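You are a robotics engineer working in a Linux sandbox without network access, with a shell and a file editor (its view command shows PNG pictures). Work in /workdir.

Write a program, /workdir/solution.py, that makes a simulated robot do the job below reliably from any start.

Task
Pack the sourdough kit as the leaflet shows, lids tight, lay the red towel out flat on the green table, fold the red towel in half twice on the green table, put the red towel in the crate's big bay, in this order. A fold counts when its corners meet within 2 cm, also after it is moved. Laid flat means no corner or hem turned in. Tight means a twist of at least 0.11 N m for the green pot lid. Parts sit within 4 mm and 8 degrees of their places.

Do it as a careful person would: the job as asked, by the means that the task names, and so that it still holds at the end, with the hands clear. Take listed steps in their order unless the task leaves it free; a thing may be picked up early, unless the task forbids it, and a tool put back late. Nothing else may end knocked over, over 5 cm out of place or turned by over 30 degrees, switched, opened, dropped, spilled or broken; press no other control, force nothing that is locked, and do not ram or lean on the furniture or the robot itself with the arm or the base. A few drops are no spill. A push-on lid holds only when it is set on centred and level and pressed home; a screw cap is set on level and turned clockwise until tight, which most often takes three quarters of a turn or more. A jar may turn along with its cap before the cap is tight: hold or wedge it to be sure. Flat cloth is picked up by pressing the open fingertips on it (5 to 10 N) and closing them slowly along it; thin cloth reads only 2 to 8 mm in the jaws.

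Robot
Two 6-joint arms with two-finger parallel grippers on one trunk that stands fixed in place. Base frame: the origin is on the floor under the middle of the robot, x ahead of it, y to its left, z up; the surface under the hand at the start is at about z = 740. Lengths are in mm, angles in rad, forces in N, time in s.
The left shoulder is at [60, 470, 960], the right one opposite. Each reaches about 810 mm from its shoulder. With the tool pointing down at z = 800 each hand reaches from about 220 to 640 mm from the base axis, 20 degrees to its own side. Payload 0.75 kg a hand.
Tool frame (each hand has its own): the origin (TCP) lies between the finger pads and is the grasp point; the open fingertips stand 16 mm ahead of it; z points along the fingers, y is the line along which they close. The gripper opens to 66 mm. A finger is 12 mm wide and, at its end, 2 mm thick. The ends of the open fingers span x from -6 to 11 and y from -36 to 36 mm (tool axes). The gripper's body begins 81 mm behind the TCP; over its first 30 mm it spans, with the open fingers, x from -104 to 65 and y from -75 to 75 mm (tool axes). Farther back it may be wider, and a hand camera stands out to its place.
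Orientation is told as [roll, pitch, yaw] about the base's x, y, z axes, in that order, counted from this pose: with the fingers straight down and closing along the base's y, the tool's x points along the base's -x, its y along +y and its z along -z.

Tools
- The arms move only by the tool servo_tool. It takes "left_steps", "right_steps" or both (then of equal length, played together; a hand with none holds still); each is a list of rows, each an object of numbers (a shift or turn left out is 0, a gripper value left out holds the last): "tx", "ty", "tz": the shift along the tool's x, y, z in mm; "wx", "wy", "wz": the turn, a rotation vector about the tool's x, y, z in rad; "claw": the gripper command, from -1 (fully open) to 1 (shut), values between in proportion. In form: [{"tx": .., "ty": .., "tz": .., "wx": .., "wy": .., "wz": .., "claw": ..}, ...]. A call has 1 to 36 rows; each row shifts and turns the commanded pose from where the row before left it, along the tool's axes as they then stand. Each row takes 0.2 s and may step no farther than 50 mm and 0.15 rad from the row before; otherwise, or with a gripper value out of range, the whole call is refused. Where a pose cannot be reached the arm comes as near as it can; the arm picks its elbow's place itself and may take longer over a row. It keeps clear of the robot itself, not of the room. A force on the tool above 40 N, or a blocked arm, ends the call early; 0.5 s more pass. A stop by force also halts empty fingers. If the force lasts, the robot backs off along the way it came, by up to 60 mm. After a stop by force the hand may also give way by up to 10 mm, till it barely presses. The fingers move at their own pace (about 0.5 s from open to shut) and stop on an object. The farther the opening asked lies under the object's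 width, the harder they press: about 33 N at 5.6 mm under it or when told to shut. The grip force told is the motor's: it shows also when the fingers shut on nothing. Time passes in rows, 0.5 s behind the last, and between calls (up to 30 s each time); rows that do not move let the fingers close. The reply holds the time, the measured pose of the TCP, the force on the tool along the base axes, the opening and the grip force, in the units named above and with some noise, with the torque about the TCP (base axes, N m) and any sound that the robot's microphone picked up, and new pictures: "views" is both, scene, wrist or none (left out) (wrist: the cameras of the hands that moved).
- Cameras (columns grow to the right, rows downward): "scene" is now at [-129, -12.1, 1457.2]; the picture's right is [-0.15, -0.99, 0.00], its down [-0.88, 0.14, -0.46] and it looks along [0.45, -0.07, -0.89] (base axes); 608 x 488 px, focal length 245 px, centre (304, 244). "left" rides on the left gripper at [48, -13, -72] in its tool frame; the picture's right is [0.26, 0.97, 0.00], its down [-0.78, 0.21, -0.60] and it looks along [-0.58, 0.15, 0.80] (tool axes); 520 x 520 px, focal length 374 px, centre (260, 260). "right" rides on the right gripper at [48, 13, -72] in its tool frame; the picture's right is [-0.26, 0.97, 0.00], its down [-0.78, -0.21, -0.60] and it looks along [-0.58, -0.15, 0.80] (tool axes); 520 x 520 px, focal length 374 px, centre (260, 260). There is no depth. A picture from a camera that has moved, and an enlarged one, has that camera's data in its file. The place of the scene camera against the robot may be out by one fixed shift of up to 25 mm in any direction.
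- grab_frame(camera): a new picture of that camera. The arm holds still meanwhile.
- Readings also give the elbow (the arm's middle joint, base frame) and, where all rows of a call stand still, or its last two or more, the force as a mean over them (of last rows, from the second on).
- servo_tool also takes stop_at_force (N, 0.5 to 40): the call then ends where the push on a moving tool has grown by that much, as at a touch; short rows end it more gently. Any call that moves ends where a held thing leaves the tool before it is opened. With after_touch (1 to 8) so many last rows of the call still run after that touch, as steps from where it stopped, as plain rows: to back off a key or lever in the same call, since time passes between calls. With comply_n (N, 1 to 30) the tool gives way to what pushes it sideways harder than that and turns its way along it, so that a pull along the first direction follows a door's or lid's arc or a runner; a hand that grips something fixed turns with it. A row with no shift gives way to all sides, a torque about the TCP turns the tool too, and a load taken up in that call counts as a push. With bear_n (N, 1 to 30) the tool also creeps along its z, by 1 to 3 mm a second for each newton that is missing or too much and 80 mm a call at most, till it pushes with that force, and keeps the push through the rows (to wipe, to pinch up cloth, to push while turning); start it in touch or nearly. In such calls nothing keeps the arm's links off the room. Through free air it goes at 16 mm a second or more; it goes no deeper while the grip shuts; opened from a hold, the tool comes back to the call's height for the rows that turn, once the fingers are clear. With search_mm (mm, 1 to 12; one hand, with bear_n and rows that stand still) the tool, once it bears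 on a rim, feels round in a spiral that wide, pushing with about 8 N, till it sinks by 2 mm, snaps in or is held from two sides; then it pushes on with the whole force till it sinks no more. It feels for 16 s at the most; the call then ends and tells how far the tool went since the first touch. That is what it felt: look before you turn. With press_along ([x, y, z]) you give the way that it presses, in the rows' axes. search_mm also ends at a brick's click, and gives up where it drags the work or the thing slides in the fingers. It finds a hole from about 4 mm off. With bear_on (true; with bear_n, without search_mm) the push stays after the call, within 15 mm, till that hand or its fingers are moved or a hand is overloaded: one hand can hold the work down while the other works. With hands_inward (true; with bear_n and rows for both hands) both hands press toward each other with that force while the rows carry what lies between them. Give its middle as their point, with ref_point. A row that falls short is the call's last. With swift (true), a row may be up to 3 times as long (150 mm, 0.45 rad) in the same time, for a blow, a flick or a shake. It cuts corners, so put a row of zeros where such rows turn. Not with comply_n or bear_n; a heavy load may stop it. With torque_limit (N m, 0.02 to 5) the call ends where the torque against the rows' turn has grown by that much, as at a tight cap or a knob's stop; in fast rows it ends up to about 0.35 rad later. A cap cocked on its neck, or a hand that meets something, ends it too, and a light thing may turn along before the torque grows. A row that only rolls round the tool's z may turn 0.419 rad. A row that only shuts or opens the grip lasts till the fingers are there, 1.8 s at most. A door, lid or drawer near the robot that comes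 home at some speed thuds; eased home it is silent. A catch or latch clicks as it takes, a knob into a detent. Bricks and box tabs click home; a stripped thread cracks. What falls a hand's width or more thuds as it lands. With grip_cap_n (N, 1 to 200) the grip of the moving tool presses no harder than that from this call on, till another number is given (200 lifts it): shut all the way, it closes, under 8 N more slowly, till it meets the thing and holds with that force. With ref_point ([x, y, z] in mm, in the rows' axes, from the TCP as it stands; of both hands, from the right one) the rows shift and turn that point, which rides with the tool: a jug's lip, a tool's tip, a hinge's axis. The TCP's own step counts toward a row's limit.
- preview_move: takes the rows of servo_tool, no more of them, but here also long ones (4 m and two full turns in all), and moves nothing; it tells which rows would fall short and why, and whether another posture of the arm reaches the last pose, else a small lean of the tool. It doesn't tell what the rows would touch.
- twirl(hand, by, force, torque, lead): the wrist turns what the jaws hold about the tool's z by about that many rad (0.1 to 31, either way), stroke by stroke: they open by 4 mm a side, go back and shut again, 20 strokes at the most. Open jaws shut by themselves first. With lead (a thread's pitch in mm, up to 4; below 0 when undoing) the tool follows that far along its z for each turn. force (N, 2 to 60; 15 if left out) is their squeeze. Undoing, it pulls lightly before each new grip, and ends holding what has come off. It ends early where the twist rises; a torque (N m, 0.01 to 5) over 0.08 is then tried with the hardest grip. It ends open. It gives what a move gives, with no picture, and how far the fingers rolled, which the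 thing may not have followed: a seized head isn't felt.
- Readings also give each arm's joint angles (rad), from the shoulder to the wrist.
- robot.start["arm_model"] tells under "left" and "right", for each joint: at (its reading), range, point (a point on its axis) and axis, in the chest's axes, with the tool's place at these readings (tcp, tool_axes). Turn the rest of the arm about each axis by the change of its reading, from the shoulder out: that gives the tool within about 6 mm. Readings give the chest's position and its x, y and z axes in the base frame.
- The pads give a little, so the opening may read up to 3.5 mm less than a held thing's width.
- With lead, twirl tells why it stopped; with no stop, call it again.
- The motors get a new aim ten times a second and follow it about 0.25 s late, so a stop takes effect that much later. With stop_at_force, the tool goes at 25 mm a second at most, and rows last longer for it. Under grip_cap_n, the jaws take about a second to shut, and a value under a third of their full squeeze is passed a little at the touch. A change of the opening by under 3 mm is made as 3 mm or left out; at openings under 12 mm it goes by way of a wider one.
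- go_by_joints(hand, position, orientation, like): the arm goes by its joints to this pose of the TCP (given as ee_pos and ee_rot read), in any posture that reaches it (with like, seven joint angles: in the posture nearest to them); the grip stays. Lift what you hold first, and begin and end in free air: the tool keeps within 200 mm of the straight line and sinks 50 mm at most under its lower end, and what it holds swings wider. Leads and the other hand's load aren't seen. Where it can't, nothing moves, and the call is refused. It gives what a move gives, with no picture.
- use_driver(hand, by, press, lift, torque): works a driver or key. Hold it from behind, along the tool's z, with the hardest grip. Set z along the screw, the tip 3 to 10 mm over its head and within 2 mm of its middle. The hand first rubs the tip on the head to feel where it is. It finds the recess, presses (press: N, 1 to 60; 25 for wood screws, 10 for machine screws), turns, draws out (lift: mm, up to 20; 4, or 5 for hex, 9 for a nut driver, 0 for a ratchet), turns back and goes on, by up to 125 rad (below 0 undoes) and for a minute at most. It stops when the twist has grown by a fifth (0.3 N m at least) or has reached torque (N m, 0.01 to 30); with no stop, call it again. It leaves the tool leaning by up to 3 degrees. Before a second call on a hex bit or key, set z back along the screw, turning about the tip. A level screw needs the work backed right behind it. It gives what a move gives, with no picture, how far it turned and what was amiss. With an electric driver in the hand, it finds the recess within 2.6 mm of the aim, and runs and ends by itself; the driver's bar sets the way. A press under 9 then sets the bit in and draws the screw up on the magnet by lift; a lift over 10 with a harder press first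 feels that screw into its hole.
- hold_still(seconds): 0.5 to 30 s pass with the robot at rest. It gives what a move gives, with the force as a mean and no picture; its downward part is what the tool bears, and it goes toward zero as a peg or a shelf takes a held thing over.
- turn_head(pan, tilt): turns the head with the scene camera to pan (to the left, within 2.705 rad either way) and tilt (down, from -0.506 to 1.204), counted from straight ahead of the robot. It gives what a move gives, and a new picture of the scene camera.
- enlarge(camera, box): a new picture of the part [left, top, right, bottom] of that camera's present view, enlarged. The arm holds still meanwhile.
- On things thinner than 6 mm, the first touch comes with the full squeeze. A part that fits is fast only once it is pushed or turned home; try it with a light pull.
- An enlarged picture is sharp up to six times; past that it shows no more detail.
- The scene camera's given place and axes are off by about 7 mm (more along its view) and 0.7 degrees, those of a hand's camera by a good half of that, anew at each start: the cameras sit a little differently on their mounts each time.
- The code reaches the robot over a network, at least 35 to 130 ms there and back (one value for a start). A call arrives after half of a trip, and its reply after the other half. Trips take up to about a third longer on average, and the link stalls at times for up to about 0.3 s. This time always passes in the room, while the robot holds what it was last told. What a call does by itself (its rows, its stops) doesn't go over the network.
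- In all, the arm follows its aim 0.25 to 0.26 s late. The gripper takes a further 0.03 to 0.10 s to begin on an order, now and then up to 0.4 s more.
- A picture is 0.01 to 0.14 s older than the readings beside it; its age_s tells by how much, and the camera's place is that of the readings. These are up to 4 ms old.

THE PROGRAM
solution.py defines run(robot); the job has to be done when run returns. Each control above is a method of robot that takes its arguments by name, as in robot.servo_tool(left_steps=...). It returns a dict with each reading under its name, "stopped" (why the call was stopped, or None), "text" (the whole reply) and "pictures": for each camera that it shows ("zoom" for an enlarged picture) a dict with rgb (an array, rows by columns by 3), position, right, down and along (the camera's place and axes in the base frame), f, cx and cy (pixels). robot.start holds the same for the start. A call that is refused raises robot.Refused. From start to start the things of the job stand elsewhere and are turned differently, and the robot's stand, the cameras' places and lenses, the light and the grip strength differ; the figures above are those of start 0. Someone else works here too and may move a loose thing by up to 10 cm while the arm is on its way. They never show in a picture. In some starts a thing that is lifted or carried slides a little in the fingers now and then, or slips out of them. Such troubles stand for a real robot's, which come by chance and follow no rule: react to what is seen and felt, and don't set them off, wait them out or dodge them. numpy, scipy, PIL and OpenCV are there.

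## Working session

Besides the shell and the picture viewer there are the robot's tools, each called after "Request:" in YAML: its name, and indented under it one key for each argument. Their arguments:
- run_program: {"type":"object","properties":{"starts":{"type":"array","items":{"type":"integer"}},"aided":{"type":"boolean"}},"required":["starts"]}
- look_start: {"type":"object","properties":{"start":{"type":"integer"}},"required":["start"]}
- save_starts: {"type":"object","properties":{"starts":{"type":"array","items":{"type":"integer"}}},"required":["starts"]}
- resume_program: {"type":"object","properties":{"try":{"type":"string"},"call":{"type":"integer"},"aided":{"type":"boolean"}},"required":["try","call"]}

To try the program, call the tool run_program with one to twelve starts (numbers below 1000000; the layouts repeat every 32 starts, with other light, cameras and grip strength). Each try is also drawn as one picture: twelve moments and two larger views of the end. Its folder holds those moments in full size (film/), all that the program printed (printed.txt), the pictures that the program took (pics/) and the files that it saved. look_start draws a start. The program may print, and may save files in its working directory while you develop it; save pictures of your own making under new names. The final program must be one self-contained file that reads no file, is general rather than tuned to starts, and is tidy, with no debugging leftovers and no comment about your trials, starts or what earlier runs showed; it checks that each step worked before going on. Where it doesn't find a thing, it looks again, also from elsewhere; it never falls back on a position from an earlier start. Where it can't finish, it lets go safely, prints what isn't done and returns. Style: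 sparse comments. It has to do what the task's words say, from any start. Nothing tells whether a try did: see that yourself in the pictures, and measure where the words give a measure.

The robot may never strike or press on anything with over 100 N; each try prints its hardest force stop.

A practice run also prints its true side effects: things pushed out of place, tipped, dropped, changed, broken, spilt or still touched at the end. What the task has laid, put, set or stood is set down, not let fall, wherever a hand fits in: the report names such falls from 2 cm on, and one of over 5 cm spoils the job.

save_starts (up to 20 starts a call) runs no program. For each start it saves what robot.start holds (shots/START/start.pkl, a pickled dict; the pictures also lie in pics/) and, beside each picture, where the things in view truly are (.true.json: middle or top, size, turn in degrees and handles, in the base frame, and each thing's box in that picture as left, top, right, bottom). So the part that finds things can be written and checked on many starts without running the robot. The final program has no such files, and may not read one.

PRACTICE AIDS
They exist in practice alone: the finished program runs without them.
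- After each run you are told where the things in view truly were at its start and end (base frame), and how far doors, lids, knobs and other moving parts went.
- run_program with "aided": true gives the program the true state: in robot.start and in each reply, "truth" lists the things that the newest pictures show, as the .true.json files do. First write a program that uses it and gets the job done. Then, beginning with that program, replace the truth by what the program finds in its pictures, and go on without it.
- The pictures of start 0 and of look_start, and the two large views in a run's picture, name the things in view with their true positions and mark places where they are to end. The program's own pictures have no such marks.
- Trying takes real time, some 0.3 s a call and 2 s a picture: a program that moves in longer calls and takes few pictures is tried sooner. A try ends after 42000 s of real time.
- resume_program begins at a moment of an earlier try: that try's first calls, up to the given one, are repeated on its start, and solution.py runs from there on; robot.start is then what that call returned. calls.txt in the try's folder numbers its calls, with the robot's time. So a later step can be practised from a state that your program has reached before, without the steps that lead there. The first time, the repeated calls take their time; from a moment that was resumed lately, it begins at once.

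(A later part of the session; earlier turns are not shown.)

Request:
run_program:
  starts: [0,1,2,3,4,5,8,10,11,15,22,25]
  aided: true

```text
start 0: the program ran to its end; ended at 581 s after 302 calls; force stops 0; side effects: sk starter is still touched; sk starter lid is still touched; sk flour lid is still touched; sk seed is still touched; sk salt is still touched; sk salt lid is still touched; picture: runs/021_start0/film.png
truly, at the start (base frame, mm): sourdough kit crate middle [567.0, -420.0, 758.0], turned -146.0 degrees; starter pot middle [504.0, 285.0, 771.0], turned 110.0 degrees; flour pot middle [333.0, 466.0, 768.0], turned -43.0 degrees; seed pot middle [601.0, 205.0, 765.0], turned 9.0 degrees; salt pot middle [330.0, 351.0, 762.0], turned -121.0 degrees; round flour brush middle [403.0, 417.0, 768.0], turned -93.0 degrees; small bowl scraper middle [411.0, 307.0, 776.0], turned -72.0 degrees; green pot lid middle [308.0, 278.0, 747.0], turned 84.0 degrees; yellow pot lid middle [496.0, 99.0, 747.0], turned 173.0 degrees; purple pot lid middle [533.0, 443.0, 747.0], turned -25.0 degrees; blue pot lid middle [357.0, 114.0, 747.0], turned 46.0 degrees; red towel middle [414.0, -28.0, 757.0], its own corners [[471.0, 8.0, 741.0], [531.0, -96.0, 743.0], [353.0, -21.0, 748.0], [348.0, 95.0, 752.0]], 26% lying open; green table top [600.0, -70.0, 740.0], turned -90.0 degrees; crate's big bay top [601.0, -472.0, 745.0], turned -146.0 degrees; scraper rest middle [411.0, 307.0, 749.0], turned -72.0 degrees
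truly, at the end (base frame, mm): sourdough kit crate middle [567.0, -420.0, 758.0], turned -146.0 degrees; starter pot middle [-61.0, 224.0, 864.0], turned 10.0 degrees; flour pot middle [333.0, 466.0, 768.0], turned -43.0 degrees; seed pot middle [13.0, 95.0, 858.0], turned -55.0 degrees; salt pot middle [15.0, 149.0, 855.0], turned 157.0 degrees; round flour brush middle [-50.0, 152.0, 861.0], turned 156.0 degrees; small bowl scraper middle [-51.0, 85.0, 863.0], turned -104.0 degrees; green pot lid middle [16.0, 213.0, 840.0], turned 15.0 degrees; yellow pot lid middle [83.0, 81.0, 840.0], turned 114.0 degrees; purple pot lid middle [533.0, 443.0, 747.0], turned -25.0 degrees; blue pot lid middle [80.0, 149.0, 840.0], turned 52.0 degrees; red towel middle [533.0, 84.0, 746.0], its own corners [[563.0, 304.0, 742.0], [475.0, 119.0, 744.0], [576.0, -144.0, 744.0], [442.0, 38.0, 745.0]], 44% lying open; green table top [600.0, -70.0, 740.0], turned -90.0 degrees; crate's big bay top [601.0, -472.0, 745.0], turned -146.0 degrees; sourdough kit leaflet middle [794.0, 244.0, 873.0], turned -80.0 degrees; scraper rest middle [79.0, 217.0, 842.0], turned -82.0 degrees

start 1: the program ran to its end; ended at 419 s after 219 calls; force stops 0; side effects: sk starter is still touched; sk starter lid is still touched; sk seed is still touched; sk seed lid is still touched; sk salt is still touched; sk rest is still touched; picture: runs/021_start1/film.png
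truly, at the start (base frame, mm): sourdough kit crate middle [490.0, -236.0, 758.0], turned -83.0 degrees; starter pot middle [565.0, 334.0, 771.0], turned 120.0 degrees; flour pot middle [285.0, 454.0, 768.0], turned 164.0 degrees; seed pot middle [365.0, 254.0, 765.0], turned -178.0 degrees; salt pot middle [483.0, 188.0, 762.0], turned 87.0 degrees; round flour brush middle [568.0, 572.0, 768.0], turned -79.0 degrees; small bowl scraper middle [391.0, 368.0, 776.0], turned -114.0 degrees; green pot lid middle [267.0, 318.0, 747.0], turned -103.0 degrees; yellow pot lid middle [583.0, 444.0, 747.0], turned 42.0 degrees; purple pot lid middle [459.0, 266.0, 747.0], turned 72.0 degrees; blue pot lid middle [424.0, 461.0, 747.0], turned -175.0 degrees; red towel middle [380.0, 82.0, 759.0], its own corners [[431.0, 131.0, 741.0], [500.0, 34.0, 741.0], [301.0, 73.0, 741.0], [285.0, 195.0, 751.0]], 27% lying open; green table top [550.0, 80.0, 740.0], turned -90.0 degrees; crate's big bay top [551.0, -229.0, 745.0], turned -83.0 degrees; scraper rest middle [391.0, 368.0, 749.0], turned -114.0 degrees; sourdough kit leaflet middle [765.0, 449.0, 873.0], turned -89.0 degrees
truly, at the end (base frame, mm): sourdough kit crate middle [513.0, -316.0, 758.0], turned -87.0 degrees; starter pot middle [-55.0, 157.0, 864.0], turned 29.0 degrees; flour pot middle [285.0, 454.0, 768.0], turned 164.0 degrees; seed pot middle [-43.0, 215.0, 858.0], turned 100.0 degrees; salt pot middle [20.0, 86.0, 855.0], turned -8.0 degrees; round flour brush middle [568.0, 572.0, 768.0], turned -79.0 degrees; small bowl scraper middle [-44.0, 85.0, 863.0], turned 75.0 degrees; green pot lid middle [23.0, 148.0, 840.0], turned 161.0 degrees; yellow pot lid middle [583.0, 444.0, 747.0], turned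 42.0 degrees; purple pot lid middle [21.0, 216.0, 840.0], turned 5.0 degrees; blue pot lid middle [424.0, 461.0, 747.0], turned -175.0 degrees; red towel middle [549.0, -246.0, 764.0], its own corners [[628.0, -226.0, 760.0], [495.0, -190.0, 741.0], [577.0, -121.0, 741.0], [606.0, -209.0, 780.0]], 26% lying open; green table top [550.0, 80.0, 740.0], turned -90.0 degrees

start 2: the program ran to its end; ended at 622 s after 336 calls; force stops 0; side effects: sk starter is still touched; sk starter lid is still touched; sk flour is still touched; sk flour lid is still touched; sk seed is still touched; sk seed lid is still touched; picture: runs/021_start2/film.png
truly, at the start (base frame, mm): sourdough kit crate middle [601.0, -340.0, 758.0], turned -119.0 degrees; starter pot middle [514.0, 232.0, 771.0], turned 154.0 degrees; flour pot middle [348.0, 358.0, 768.0], turned -118.0 degrees; seed pot middle [606.0, 85.0, 765.0], turned -117.0 degrees; salt pot middle [610.0, 405.0, 762.0], turned -74.0 degrees; round flour brush middle [424.0, 236.0, 768.0], turned 0.0 degrees; small bowl scraper middle [533.0, 440.0, 776.0], turned -112.0 degrees; green pot lid middle [604.0, 278.0, 747.0], turned 161.0 degrees; yellow pot lid middle [488.0, 95.0, 747.0], turned -158.0 degrees; purple pot lid middle [507.0, 334.0, 747.0], turned -180.0 degrees; blue pot lid middle [320.0, 178.0, 747.0], turned -120.0 degrees; red towel middle [410.0, -37.0, 758.0], its own corners [[470.0, 22.0, 741.0], [540.0, -83.0, 752.0], [350.0, -58.0, 741.0], [351.0, 77.0, 741.0]], 29% lying open; green table top [600.0, -20.0, 740.0], turned -90.0 degrees; crate's big bay top [656.0, -370.0, 745.0], turned -119.0 degrees; scraper rest middle [533.0, 440.0, 749.0], turned -112.0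 degrees
truly, at the end (base frame, mm): sourdough kit crate middle [577.0, -373.0, 758.0], turned -119.0 degrees; starter pot middle [-39.0, 229.0, 864.0], turned 72.0 degrees; flour pot middle [20.0, 91.0, 861.0], turned 163.0 degrees; seed pot middle [27.0, 179.0, 858.0], turned 178.0 degrees; salt pot middle [27.0, 223.0, 855.0], turned -126.0 degrees; round flour brush middle [-39.0, 159.0, 861.0], turned -78.0 degrees; small bowl scraper middle [-38.0, 93.0, 863.0], turned 75.0 degrees; green pot lid middle [94.0, 94.0, 840.0], turned 120.0 degrees; yellow pot lid middle [94.0, 156.0, 840.0], turned 163.0 degrees; purple pot lid middle [94.0, 221.0, 840.0], turned 112.0 degrees; blue pot lid middle [319.0, 272.0, 747.0], turned -118.0 degrees; red towel middle [547.0, 62.0, 751.0], its own corners [[582.0, 171.0, 742.0], [465.0, 139.0, 741.0], [553.0, 16.0, 759.0], [440.0, -52.0, 743.0]], 38% lying open; green table top [600.0, -20.0, 740.0], turned -90.0 degrees; crate's big bay top [631.0, -403.0, 745.0], turned -119.0 degrees; sourdough kit leaflet middle [779.0, 267.0, 873.0], turned -91.0 degrees; scraper rest middle [90.0, 34.0, 850.0], turned 93.0 degrees

start 3: the program ran to its end; ended at 472 s after 228 calls; force stops 0; side effects: sk starter is still touched; sk starter lid is still touched; sk flour is still touched; sk flour lid is still touched; sk seed is still touched; sk seed lid is still touched; picture: runs/021_start3/film.png
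truly, at the start (base frame, mm): sourdough kit crate middle [553.0, -454.0, 758.0], turned -15.0 degrees; starter pot middle [492.0, 58.0, 771.0], turned -172.0 degrees; flour pot middle [417.0, 151.0, 768.0], turned -70.0 degrees; seed pot middle [634.0, 300.0, 765.0], turned -140.0 degrees; salt pot middle [343.0, 327.0, 762.0], turned -47.0 degrees; round flour brush middle [576.0, 410.0, 768.0], turned -9.0 degrees; small bowl scraper middle [324.0, 230.0, 776.0], turned -57.0 degrees; green pot lid middle [390.0, 41.0, 747.0], turned -91.0 degrees; yellow pot lid middle [670.0, -132.0, 747.0], turned 71.0 degrees; purple pot lid middle [652.0, 188.0, 747.0], turned -23.0 degrees; blue pot lid middle [312.0, 136.0, 747.0], turned 120.0 degrees; red towel middle [430.0, -118.0, 759.0], its own corners [[481.0, -69.0, 741.0], [550.0, -166.0, 741.0], [351.0, -127.0, 741.0], [335.0, -5.0, 751.0]], 27% lying open; green table top [600.0, -120.0, 740.0], turned -90.0 degrees; crate's big bay top [569.0, -394.0, 745.0], turned -15.0 degrees; scraper rest middle [324.0, 230.0, 749.0], turned -57.0 degrees
truly, at the end (base frame, mm): sourdough kit crate middle [553.0, -454.0, 758.0], turned -15.0 degrees; starter pot middle [-46.0, 250.0, 864.0], turned 123.0 degrees; flour pot middle [10.0, 113.0, 861.0], turned -121.0 degrees; seed pot middle [19.0, 185.0, 858.0], turned 142.0 degrees; salt pot middle [18.0, 239.0, 855.0], turned -111.0 degrees; round flour brush middle [-54.0, 181.0, 861.0], turned -116.0 degrees; small bowl scraper middle [-48.0, 110.0, 863.0], turned -104.0 degrees; green pot lid middle [87.0, 110.0, 840.0], turned -116.0 degrees; yellow pot lid middle [-39.0, -98.0, 841.0], turned 147.0 degrees; purple pot lid middle [82.0, 181.0, 840.0], turned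 -77.0 degrees; blue pot lid middle [83.0, 244.0, 840.0], turned 97.0 degrees; red towel middle [574.0, -379.0, 762.0], its own corners [[672.0, -300.0, 746.0], [633.0, -299.0, 770.0], [618.0, -370.0, 747.0], [662.0, -334.0, 746.0]], 21% lying open; green table top [600.0, -120.0, 740.0], turned -90.0 degrees; crate's big bay top [569.0, -394.0, 745.0], turned -15.0 degrees

start 4: the program ran to its end; ended at 598 s after 325 calls; force stops 0; side effects: sk starter is still touched; sk flour is still touched; sk flour lid is still touched; sk seed is still touched; sk salt is still touched; sk salt lid is still touched; picture: runs/021_start4/film.png
truly, at the start (base frame, mm): sourdough kit crate middle [527.0, -310.0, 758.0], turned -172.0 degrees; starter pot middle [341.0, 184.0, 771.0], turned -135.0 degrees; flour pot middle [550.0, 250.0, 768.0], turned 4.0 degrees; seed pot middle [384.0, 318.0, 765.0], turned -81.0 degrees; salt pot middle [568.0, 33.0, 762.0], turned 38.0 degrees; round flour brush middle [329.0, 533.0, 768.0], turned -62.0 degrees; small bowl scraper middle [417.0, 414.0, 776.0], turned -104.0 degrees; green pot lid middle [506.0, 571.0, 747.0], turned -156.0 degrees; yellow pot lid middle [597.0, 413.0, 747.0], turned -67.0 degrees; purple pot lid middle [323.0, 449.0, 747.0], turned -36.0 degrees; blue pot lid middle [309.0, 301.0, 747.0], turned -41.0 degrees; red towel middle [380.0, 32.0, 759.0], its own corners [[431.0, 81.0, 741.0], [500.0, -16.0, 741.0], [301.0, 23.0, 741.0], [285.0, 145.0, 751.0]], 27% lying open; green table top [550.0, 30.0, 740.0], turned -90.0 degrees; crate's big bay top [536.0, -371.0, 745.0], turned -172.0 degrees; scraper rest middle [417.0, 414.0, 749.0], turned -104.0 degrees
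truly, at the end (base frame, mm): sourdough kit crate middle [508.0, -375.0, 758.0], turned -169.0 degrees; starter pot middle [-46.0, 167.0, 864.0], turned 162.0 degrees; flour pot middle [-58.0, 238.0, 861.0], turned -83.0 degrees; seed pot middle [18.0, 102.0, 858.0], turned -147.0 degrees; salt pot middle [20.0, 181.0, 855.0], turned -14.0 degrees; round flour brush middle [329.0, 533.0, 768.0], turned -62.0 degrees; small bowl scraper middle [-46.0, 102.0, 863.0], turned 75.0 degrees; green pot lid middle [506.0, 571.0, 747.0], turned -156.0 degrees; yellow pot lid middle [19.0, 234.0, 840.0], turned 150.0 degrees; purple pot lid middle [323.0, 449.0, 747.0], turned -36.0 degrees; blue pot lid middle [82.0, 97.0, 840.0], turned -98.0 degrees; red towel middle [521.0, 79.0, 751.0], its own corners [[436.0, 75.0, 758.0], [551.0, -96.0, 788.0], [357.0, 105.0, 741.0], [510.0, 319.0, 763.0]], 50% lying open; green table top [550.0, 30.0, 740.0], turned -90.0 degrees; crate's big bay top [520.0, -436.0, 745.0], turned -169.0 degrees; scraper rest middle [83.0, 170.0, 842.0], turned 95.0 degrees

start 5: the program ran to its end; ended at 681 s after 345 calls; force stops 0; side effects: sk starter is still touched; sk starter lid is still touched; sk flour is still touched; sk flour lid is still touched; sk seed is still touched; sk seed lid is still touched; picture: runs/021_start5/film.png
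truly, at the start (base frame, mm): sourdough kit crate middle [478.0, -492.0, 758.0], turned -89.0 degrees; starter pot middle [485.0, 62.0, 771.0], turned 122.0 degrees; flour pot middle [667.0, -205.0, 768.0], turned 166.0 degrees; seed pot middle [453.0, -22.0, 765.0], turned 79.0 degrees; salt pot middle [280.0, 84.0, 762.0], turned -31.0 degrees; round flour brush middle [544.0, 327.0, 768.0], turned -80.0 degrees; small bowl scraper middle [353.0, 211.0, 776.0], turned -56.0 degrees; green pot lid middle [266.0, 176.0, 747.0], turned 6.0 degrees; yellow pot lid middle [447.0, 311.0, 747.0], turned 174.0 degrees; purple pot lid middle [353.0, 354.0, 747.0], turned -138.0 degrees; blue pot lid middle [382.0, 122.0, 747.0], turned -69.0 degrees; red towel middle [356.0, -183.0, 758.0], its own corners [[409.0, -142.0, 741.0], [472.0, -243.0, 754.0], [276.0, -189.0, 741.0], [297.0, -80.0, 741.0]], 25% lying open; green table top [550.0, -170.0, 740.0], turned -90.0 degrees; crate's big bay top [540.0, -491.0, 745.0], turned -89.0 degrees; scraper rest middle [353.0, 211.0, 749.0], turned -56.0 degrees; sourdough kit leaflet middle [736.0, 170.0, 873.0], turned -82.0 degrees
truly, at the end (base frame, mm): sourdough kit crate middle [478.0, -492.0, 758.0], turned -89.0 degrees; starter pot middle [-41.0, 227.0, 864.0], turned 54.0 degrees; flour pot middle [-18.0, -121.0, 861.0], turned -119.0 degrees; seed pot middle [-27.0, -169.0, 858.0], turned 141.0 degrees; salt pot middle [36.0, 82.0, 855.0], turned -97.0 degrees; round flour brush middle [-38.0, 161.0, 861.0], turned -155.0 degrees; small bowl scraper middle [-30.0, 89.0, 863.0], turned -105.0 degrees; green pot lid middle [32.0, 154.0, 840.0], turned 90.0 degrees; yellow pot lid middle [34.0, 218.0, 840.0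], turned 106.0 degrees; purple pot lid middle [99.0, 90.0, 840.0], turned 151.0 degrees; blue pot lid middle [102.0, 153.0, 840.0], turned -108.0 degrees; red towel middle [534.0, -476.0, 760.0], its own corners [[614.0, -413.0, 748.0], [563.0, -426.0, 772.0], [605.0, -389.0, 759.0], [602.0, -387.0, 785.0]], 21% lying open; green table top [550.0, -170.0, 740.0], turned -90.0 degrees; crate's big bay top [540.0, -491.0, 745.0], turned -89.0 degrees

start 8: the program ran to its end; ended at 697 s after 367 calls; force stops 0; side effects: sk starter is still touched; sk starter lid is still touched; sk flour is still touched; sk flour lid is still touched; sk seed is still touched; sk seed lid is still touched; picture: runs/021_start8/film.png
truly, at the start (base frame, mm): sourdough kit crate middle [599.0, -342.0, 758.0], turned 177.0 degrees; starter pot middle [485.0, 340.0, 771.0], turned -82.0 degrees; flour pot middle [532.0, -10.0, 768.0], turned -88.0 degrees; seed pot middle [508.0, 231.0, 765.0], turned -36.0 degrees; salt pot middle [465.0, 74.0, 762.0], turned -63.0 degrees; round flour brush middle [553.0, 134.0, 768.0], turned -136.0 degrees; small bowl scraper middle [402.0, 276.0, 776.0], turned -67.0 degrees; green pot lid middle [271.0, 423.0, 747.0], turned 40.0 degrees; yellow pot lid middle [298.0, 165.0, 747.0], turned -15.0 degrees; purple pot lid middle [571.0, 352.0, 747.0], turned -26.0 degrees; blue pot lid middle [501.0, 445.0, 747.0], turned 120.0 degrees; red towel middle [380.0, -68.0, 759.0], its own corners [[431.0, -19.0, 741.0], [500.0, -116.0, 741.0], [301.0, -77.0, 741.0], [285.0, 45.0, 751.0]], 27% lying open; green table top [550.0, -70.0, 740.0], turned -90.0 degrees; crate's big bay top [596.0, -403.0, 745.0], turned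 177.0 degrees; scraper rest middle [402.0, 276.0, 749.0], turned -67.0 degrees
truly, at the end (base frame, mm): sourdough kit crate middle [603.0, -347.0, 758.0], turned 176.0 degrees; starter pot middle [-38.0, 233.0, 864.0], turned -179.0 degrees; flour pot middle [-15.0, -120.0, 861.0], turned -30.0 degrees; seed pot middle [32.0, 103.0, 858.0], turned -101.0 degrees; salt pot middle [35.0, 173.0, 855.0], turned -114.0 degrees; small bowl scraper middle [-27.0, 102.0, 863.0], turned -105.0 degrees; green pot lid middle [38.0, 228.0, 840.0], turned -55.0 degrees; yellow pot lid middle [102.0, 101.0, 840.0], turned -56.0 degrees; purple pot lid middle [100.0, 164.0, 840.0], turned -96.0 degrees; blue pot lid middle [501.0, 445.0, 747.0], turned 120.0 degrees; red towel middle [413.0, 102.0, 745.0], its own corners [[576.0, 302.0, 741.0], [266.0, 266.0, 741.0], [288.0, -100.0, 741.0], [575.0, -80.0, 741.0]], 85% lying open; green table top [550.0, -70.0, 740.0], turned -90.0 degrees; crate's big bay top [598.0, -409.0, 745.0], turned 176.0 degrees

start 10: the program ran to its end; ended at 445 s after 225 calls; force stops 0; side effects: sk flour lid is still touched; sk seed lid is still touched; sk salt is still touched; sk salt lid is still touched; sk brush is still touched; sk rest is still touched; picture: runs/021_start10/film.png
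truly, at the start (base frame, mm): sourdough kit crate middle [568.0, -272.0, 758.0], turned 57.0 degrees; starter pot middle [577.0, 436.0, 771.0], turned -83.0 degrees; flour pot middle [328.0, 559.0, 768.0], turned 99.0 degrees; seed pot middle [663.0, 446.0, 765.0], turned -128.0 degrees; salt pot middle [674.0, 184.0, 762.0], turned -143.0 degrees; round flour brush middle [582.0, 232.0, 768.0], turned -7.0 degrees; small bowl scraper middle [305.0, 435.0, 776.0], turned -86.0 degrees; green pot lid middle [409.0, 451.0, 747.0], turned -75.0 degrees; yellow pot lid middle [494.0, 332.0, 747.0], turned 78.0 degrees; purple pot lid middle [353.0, 287.0, 747.0], turned -14.0 degrees; blue pot lid middle [599.0, 100.0, 747.0], turned 80.0 degrees; red towel middle [406.0, 58.0, 758.0], its own corners [[461.0, 75.0, 741.0], [524.0, 0.0, 759.0], [342.0, 39.0, 741.0], [322.0, 189.0, 741.0]], 29% lying open; green table top [600.0, 80.0, 740.0], turned -90.0 degrees; crate's big bay top [516.0, -238.0, 745.0], turned 57.0 degrees; scraper rest middle [305.0, 435.0, 749.0], turned -86.0 degrees
truly, at the end (base frame, mm): sourdough kit crate middle [531.0, -369.0, 758.0], turned 65.0 degrees; starter pot middle [583.0, 504.0, 771.0], turned -83.0 degrees; flour pot middle [328.0, 559.0, 768.0], turned 99.0 degrees; seed pot middle [663.0, 446.0, 765.0], turned -128.0 degrees; salt pot middle [27.0, 117.0, 855.0], turned 152.0 degrees; round flour brush middle [-39.0, 160.0, 861.0], turned -84.0 degrees; small bowl scraper middle [-41.0, 95.0, 863.0], turned -104.0 degrees; green pot lid middle [409.0, 451.0, 747.0], turned -75.0 degrees; yellow pot lid middle [25.0, 163.0, 840.0], turned -3.0 degrees; purple pot lid middle [25.0, 227.0, 840.0], turned -81.0 degrees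; blue pot lid middle [91.0, 103.0, 840.0], turned 40.0 degrees; red towel middle [456.0, -331.0, 761.0], its own corners [[414.0, -256.0, 746.0], [407.0, -280.0, 746.0], [416.0, -214.0, 746.0], [396.0, -255.0, 746.0]], 23% lying open; green table top [600.0, 80.0, 740.0], turned -90.0 degrees; crate's big bay top [475.0, -343.0, 745.0], turned 65.0 degrees

start 11: the program ran to its end; ended at 776 s after 389 calls; force stops 0; side effects: sk starter lid is still touched; sk flour lid is still touched; sk salt lid is still touched; sk brush is still touched; sk rest is still touched; sk scraper is still touched; picture: runs/021_start11/film.png
truly, at the start (base frame, mm): sourdough kit crate middle [723.0, -288.0, 758.0], turned -143.0 degrees; starter pot middle [570.0, 463.0, 771.0], turned -125.0 degrees; flour pot middle [460.0, 553.0, 768.0], turned 88.0 degrees; seed pot middle [589.0, 577.0, 765.0], turned 176.0 degrees; salt pot middle [582.0, 272.0, 762.0], turned 130.0 degrees; round flour brush middle [508.0, 181.0, 768.0], turned 80.0 degrees; small bowl scraper middle [498.0, 305.0, 776.0], turned -110.0 degrees; green pot lid middle [412.0, 402.0, 747.0], turned -19.0 degrees; yellow pot lid middle [363.0, 191.0, 747.0], turned 36.0 degrees; purple pot lid middle [370.0, 497.0, 747.0], turned 50.0 degrees; blue pot lid middle [367.0, 288.0, 747.0], turned 13.0 degrees; red towel middle [480.0, 32.0, 759.0], its own corners [[531.0, 81.0, 741.0], [600.0, -16.0, 741.0], [401.0, 23.0, 741.0], [385.0, 145.0, 751.0]], 27% lying open; green table top [650.0, 30.0, 740.0], turned -90.0 degrees; crate's big bay top [760.0, -338.0, 745.0], turned -143.0 degrees; scraper rest middle [498.0, 305.0, 749.0], turned -110.0 degrees; sourdough kit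 leaflet middle [789.0, 355.0, 873.0], turned -103.0 degrees
truly, at the end (base frame, mm): sourdough kit crate middle [602.0, -402.0, 758.0], turned -150.0 degrees; starter pot middle [570.0, 463.0, 771.0], turned -125.0 degrees; flour pot middle [460.0, 553.0, 768.0], turned 88.0 degrees; seed pot middle [589.0, 577.0, 765.0], turned 176.0 degrees; salt pot middle [656.0, 320.0, 762.0], turned 132.0 degrees; round flour brush middle [-24.0, 156.0, 861.0], turned 2.0 degrees; small bowl scraper middle [-23.0, 86.0, 863.0], turned -104.0 degrees; green pot lid middle [42.0, 85.0, 840.0], turned -106.0 degrees; yellow pot lid middle [40.0, 157.0, 840.0], turned -14.0 degrees; purple pot lid middle [370.0, 497.0, 747.0], turned 50.0 degrees; blue pot lid middle [40.0, 217.0, 840.0], turned -54.0 degrees; red towel middle [613.0, 115.0, 815.0], its own corners [[565.0, 102.0, 741.0], [564.0, 110.0, 762.0], [550.0, 179.0, 786.0], [589.0, 104.0, 742.0]], 13% lying open; green table top [650.0, 30.0, 740.0], turned -90.0 degrees; crate's big bay top [633.0, -455.0, 745.0], turned -150.0 degrees; sourdough kit leaflet middle [789.0, 355.0, 873.0], turned -103.0 degrees

start 15: the program ran to its end; ended at 635 s after 328 calls; force stops 0; side effects: sk starter is still touched; sk starter lid is still touched; sk flour lid is still touched; sk seed is still touched; sk seed lid is still touched; sk salt is still touched; picture: runs/021_start15/film.png
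truly, at the start (base frame, mm): sourdough kit crate middle [576.0, -568.0, 758.0], turned 106.0 degrees; starter pot middle [321.0, 129.0, 771.0], turned -33.0 degrees; flour pot middle [365.0, -48.0, 768.0], turned 156.0 degrees; seed pot middle [621.0, 119.0, 765.0], turned -23.0 degrees; salt pot middle [392.0, 35.0, 762.0], turned 79.0 degrees; round flour brush middle [624.0, 12.0, 768.0], turned -46.0 degrees; small bowl scraper middle [455.0, 130.0, 776.0], turned -101.0 degrees; green pot lid middle [349.0, 302.0, 747.0], turned 32.0 degrees; yellow pot lid middle [436.0, 274.0, 747.0], turned 78.0 degrees; purple pot lid middle [527.0, -11.0, 747.0], turned 130.0 degrees; blue pot lid middle [649.0, -114.0, 747.0], turned 165.0 degrees; red towel middle [420.0, -238.0, 757.0], its own corners [[467.0, -209.0, 741.0], [547.0, -256.0, 746.0], [344.0, -270.0, 741.0], [321.0, -144.0, 741.0]], 28% lying open; green table top [600.0, -220.0, 740.0], turned -90.0 degrees; crate's big bay top [516.0, -585.0, 745.0], turned 106.0 degrees
truly, at the end (base frame, mm): sourdough kit crate middle [576.0, -568.0, 758.0], turned 106.0 degrees; starter pot middle [-43.0, 234.0, 864.0], turned -101.0 degrees; flour pot middle [317.0, -8.0, 768.0], turned 158.0 degrees; seed pot middle [42.0, 129.0, 861.0], turned -93.0 degrees; salt pot middle [33.0, 169.0, 855.0], turned 27.0 degrees; round flour brush middle [-45.0, 152.0, 852.0], turned -9.0 degrees; small bowl scraper middle [2.0, 89.0, 835.0], turned -107.0 degrees; green pot lid middle [34.0, 227.0, 840.0], turned -35.0 degrees; yellow pot lid middle [99.0, 98.0, 840.0], turned 22.0 degrees; purple pot lid middle [-30.0, -159.0, 841.0], turned -169.0 degrees; blue pot lid middle [-30.0, -221.0, 841.0], turned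 -113.0 degrees; red towel middle [549.0, -6.0, 747.0], its own corners [[595.0, 193.0, 757.0], [439.0, 58.0, 741.0], [584.0, -189.0, 747.0], [402.0, -19.0, 753.0]], 46% lying open; green table top [600.0, -220.0, 740.0], turned -90.0 degrees; crate's big bay top [516.0, -585.0, 745.0], turned 106.0 degrees; sourdough kit leaflet middle [821.0, 99.0, 873.0], turned -90.0 degrees; scraper rest middle [98.0, 168.0, 842.0], turned -84.0 degrees

start 22: the program ran to its end; ended at 682 s after 349 calls; force stops 0; side effects: sk starter is still touched; sk starter lid is still touched; sk flour lid is still touched; sk seed is still touched; sk seed lid is still touched; sk salt is still touched; picture: runs/021_start22/film.png
truly, at the start (base frame, mm): sourdough kit crate middle [525.0, -515.0, 758.0], turned 180.0 degrees; starter pot middle [608.0, 69.0, 771.0], turned 156.0 degrees; flour pot middle [675.0, -157.0, 768.0], turned 171.0 degrees; seed pot middle [490.0, 357.0, 765.0], turned 122.0 degrees; salt pot middle [613.0, 162.0, 762.0], turned 88.0 degrees; round flour brush middle [378.0, 231.0, 768.0], turned 169.0 degrees; small bowl scraper middle [353.0, 123.0, 776.0], turned -84.0 degrees; green pot lid middle [390.0, 303.0, 747.0], turned -5.0 degrees; yellow pot lid middle [524.0, -105.0, 747.0], turned -3.0 degrees; purple pot lid middle [556.0, 274.0, 747.0], turned 161.0 degrees; blue pot lid middle [258.0, 308.0, 747.0], turned -137.0 degrees; red towel middle [388.0, -181.0, 757.0], its own corners [[448.0, -111.0, 741.0], [517.0, -213.0, 745.0], [344.0, -190.0, 741.0], [311.0, -79.0, 742.0]], 28% lying open; green table top [550.0, -170.0, 740.0], turned -90.0 degrees; crate's big bay top [525.0, -577.0, 745.0], turned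 180.0 degrees; scraper rest middle [353.0, 123.0, 749.0], turned -84.0 degrees
truly, at the end (base frame, mm): sourdough kit crate middle [525.0, -515.0, 758.0], turned 180.0 degrees; starter pot middle [-39.0, 245.0, 864.0], turned 73.0 degrees; flour pot middle [672.0, -250.0, 768.0], turned 170.0 degrees; seed pot middle [27.0, 79.0, 858.0], turned 42.0 degrees; salt pot middle [29.0, 150.0, 855.0], turned 22.0 degrees; round flour brush middle [-37.0, 140.0, 861.0], turned 107.0 degrees; small bowl scraper middle [-38.0, 77.0, 863.0], turned -104.0 degrees; green pot lid middle [31.0, 203.0, 840.0], turned -73.0 degrees; yellow pot lid middle [-33.0, -179.0, 841.0], turned 74.0 degrees; purple pot lid middle [92.0, 76.0, 840.0], turned 106.0 degrees; blue pot lid middle [93.0, 142.0, 840.0], turned -41.0 degrees; red towel middle [547.0, -15.0, 747.0], its own corners [[580.0, 208.0, 744.0], [416.0, 37.0, 742.0], [585.0, -231.0, 745.0], [436.0, 12.0, 764.0]], 45% lying open; green table top [550.0, -170.0, 740.0], turned -90.0 degrees; crate's big bay top [525.0, -577.0, 745.0], turned 180.0 degrees; sourdough kit leaflet middle [768.0, 149.0, 873.0], turned -92.0 degrees; scraper rest middle [93.0, 206.0, 842.0], turned -82.0 degrees

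start 25: the program ran to its end; ended at 543 s after 302 calls; force stops 0; side effects: sk starter is still touched; sk seed lid is still touched; sk salt is still touched; sk salt lid is still touched; sk brush is still touched; sk rest is still touched; picture: runs/021_start25/film.png
truly, at the start (base frame, mm): sourdough kit crate middle [510.0, -326.0, 758.0], turned 10.0 degrees; starter pot middle [543.0, 408.0, 771.0], turned -92.0 degrees; flour pot middle [418.0, 555.0, 768.0], turned 7.0 degrees; seed pot middle [624.0, -38.0, 765.0], turned -146.0 degrees; salt pot middle [527.0, 245.0, 762.0], turned 169.0 degrees; round flour brush middle [556.0, 111.0, 768.0], turned 45.0 degrees; small bowl scraper middle [444.0, 366.0, 776.0], turned -104.0 degrees; green pot lid middle [362.0, 474.0, 747.0], turned -27.0 degrees; yellow pot lid middle [515.0, 491.0, 747.0], turned 162.0 degrees; purple pot lid middle [382.0, 247.0, 747.0], turned -64.0 degrees; blue pot lid middle [270.0, 189.0, 747.0], turned -93.0 degrees; red towel middle [422.0, 44.0, 758.0], its own corners [[470.0, 84.0, 741.0], [540.0, -6.0, 747.0], [340.0, 28.0, 741.0], [365.0, 164.0, 742.0]], 26% lying open; green table top [600.0, 30.0, 740.0], turned -90.0 degrees; crate's big bay top [499.0, -264.0, 745.0], turned 10.0 degrees; scraper rest middle [444.0, 366.0, 749.0], turned -104.0 degrees
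truly, at the end (base frame, mm): sourdough kit crate middle [535.0, -360.0, 758.0], turned 3.0 degrees; starter pot middle [-37.0, 229.0, 864.0], turned 171.0 degrees; flour pot middle [418.0, 555.0, 768.0], turned 7.0 degrees; seed pot middle [637.0, -58.0, 765.0], turned -141.0 degrees; salt pot middle [35.0, 104.0, 855.0], turned 105.0 degrees; round flour brush middle [-28.0, 168.0, 861.0], turned -17.0 degrees; small bowl scraper middle [-32.0, 100.0, 863.0], turned -104.0 degrees; green pot lid middle [362.0, 474.0, 747.0], turned -27.0 degrees; yellow pot lid middle [515.0, 491.0, 747.0], turned 162.0 degrees; purple pot lid middle [34.0, 170.0, 840.0], turned -115.0 degrees; blue pot lid middle [35.0, 230.0, 840.0], turned 169.0 degrees; red towel middle [548.0, 106.0, 782.0], its own corners [[463.0, 40.0, 773.0], [593.0, 126.0, 901.0], [527.0, 6.0, 741.0], [489.0, 92.0, 741.0]], 15% lying open; green table top [600.0, 30.0, 740.0], turned -90.0 degrees; crate's big bay top [531.0, -299.0, 745.0], turned 3.0 degrees; sourdough kit leaflet middle [816.0, 388.0, 873.0], turned -86.0 degrees; scraper rest middle [97.0, 104.0, 842.0], turned -85.0 degrees
```

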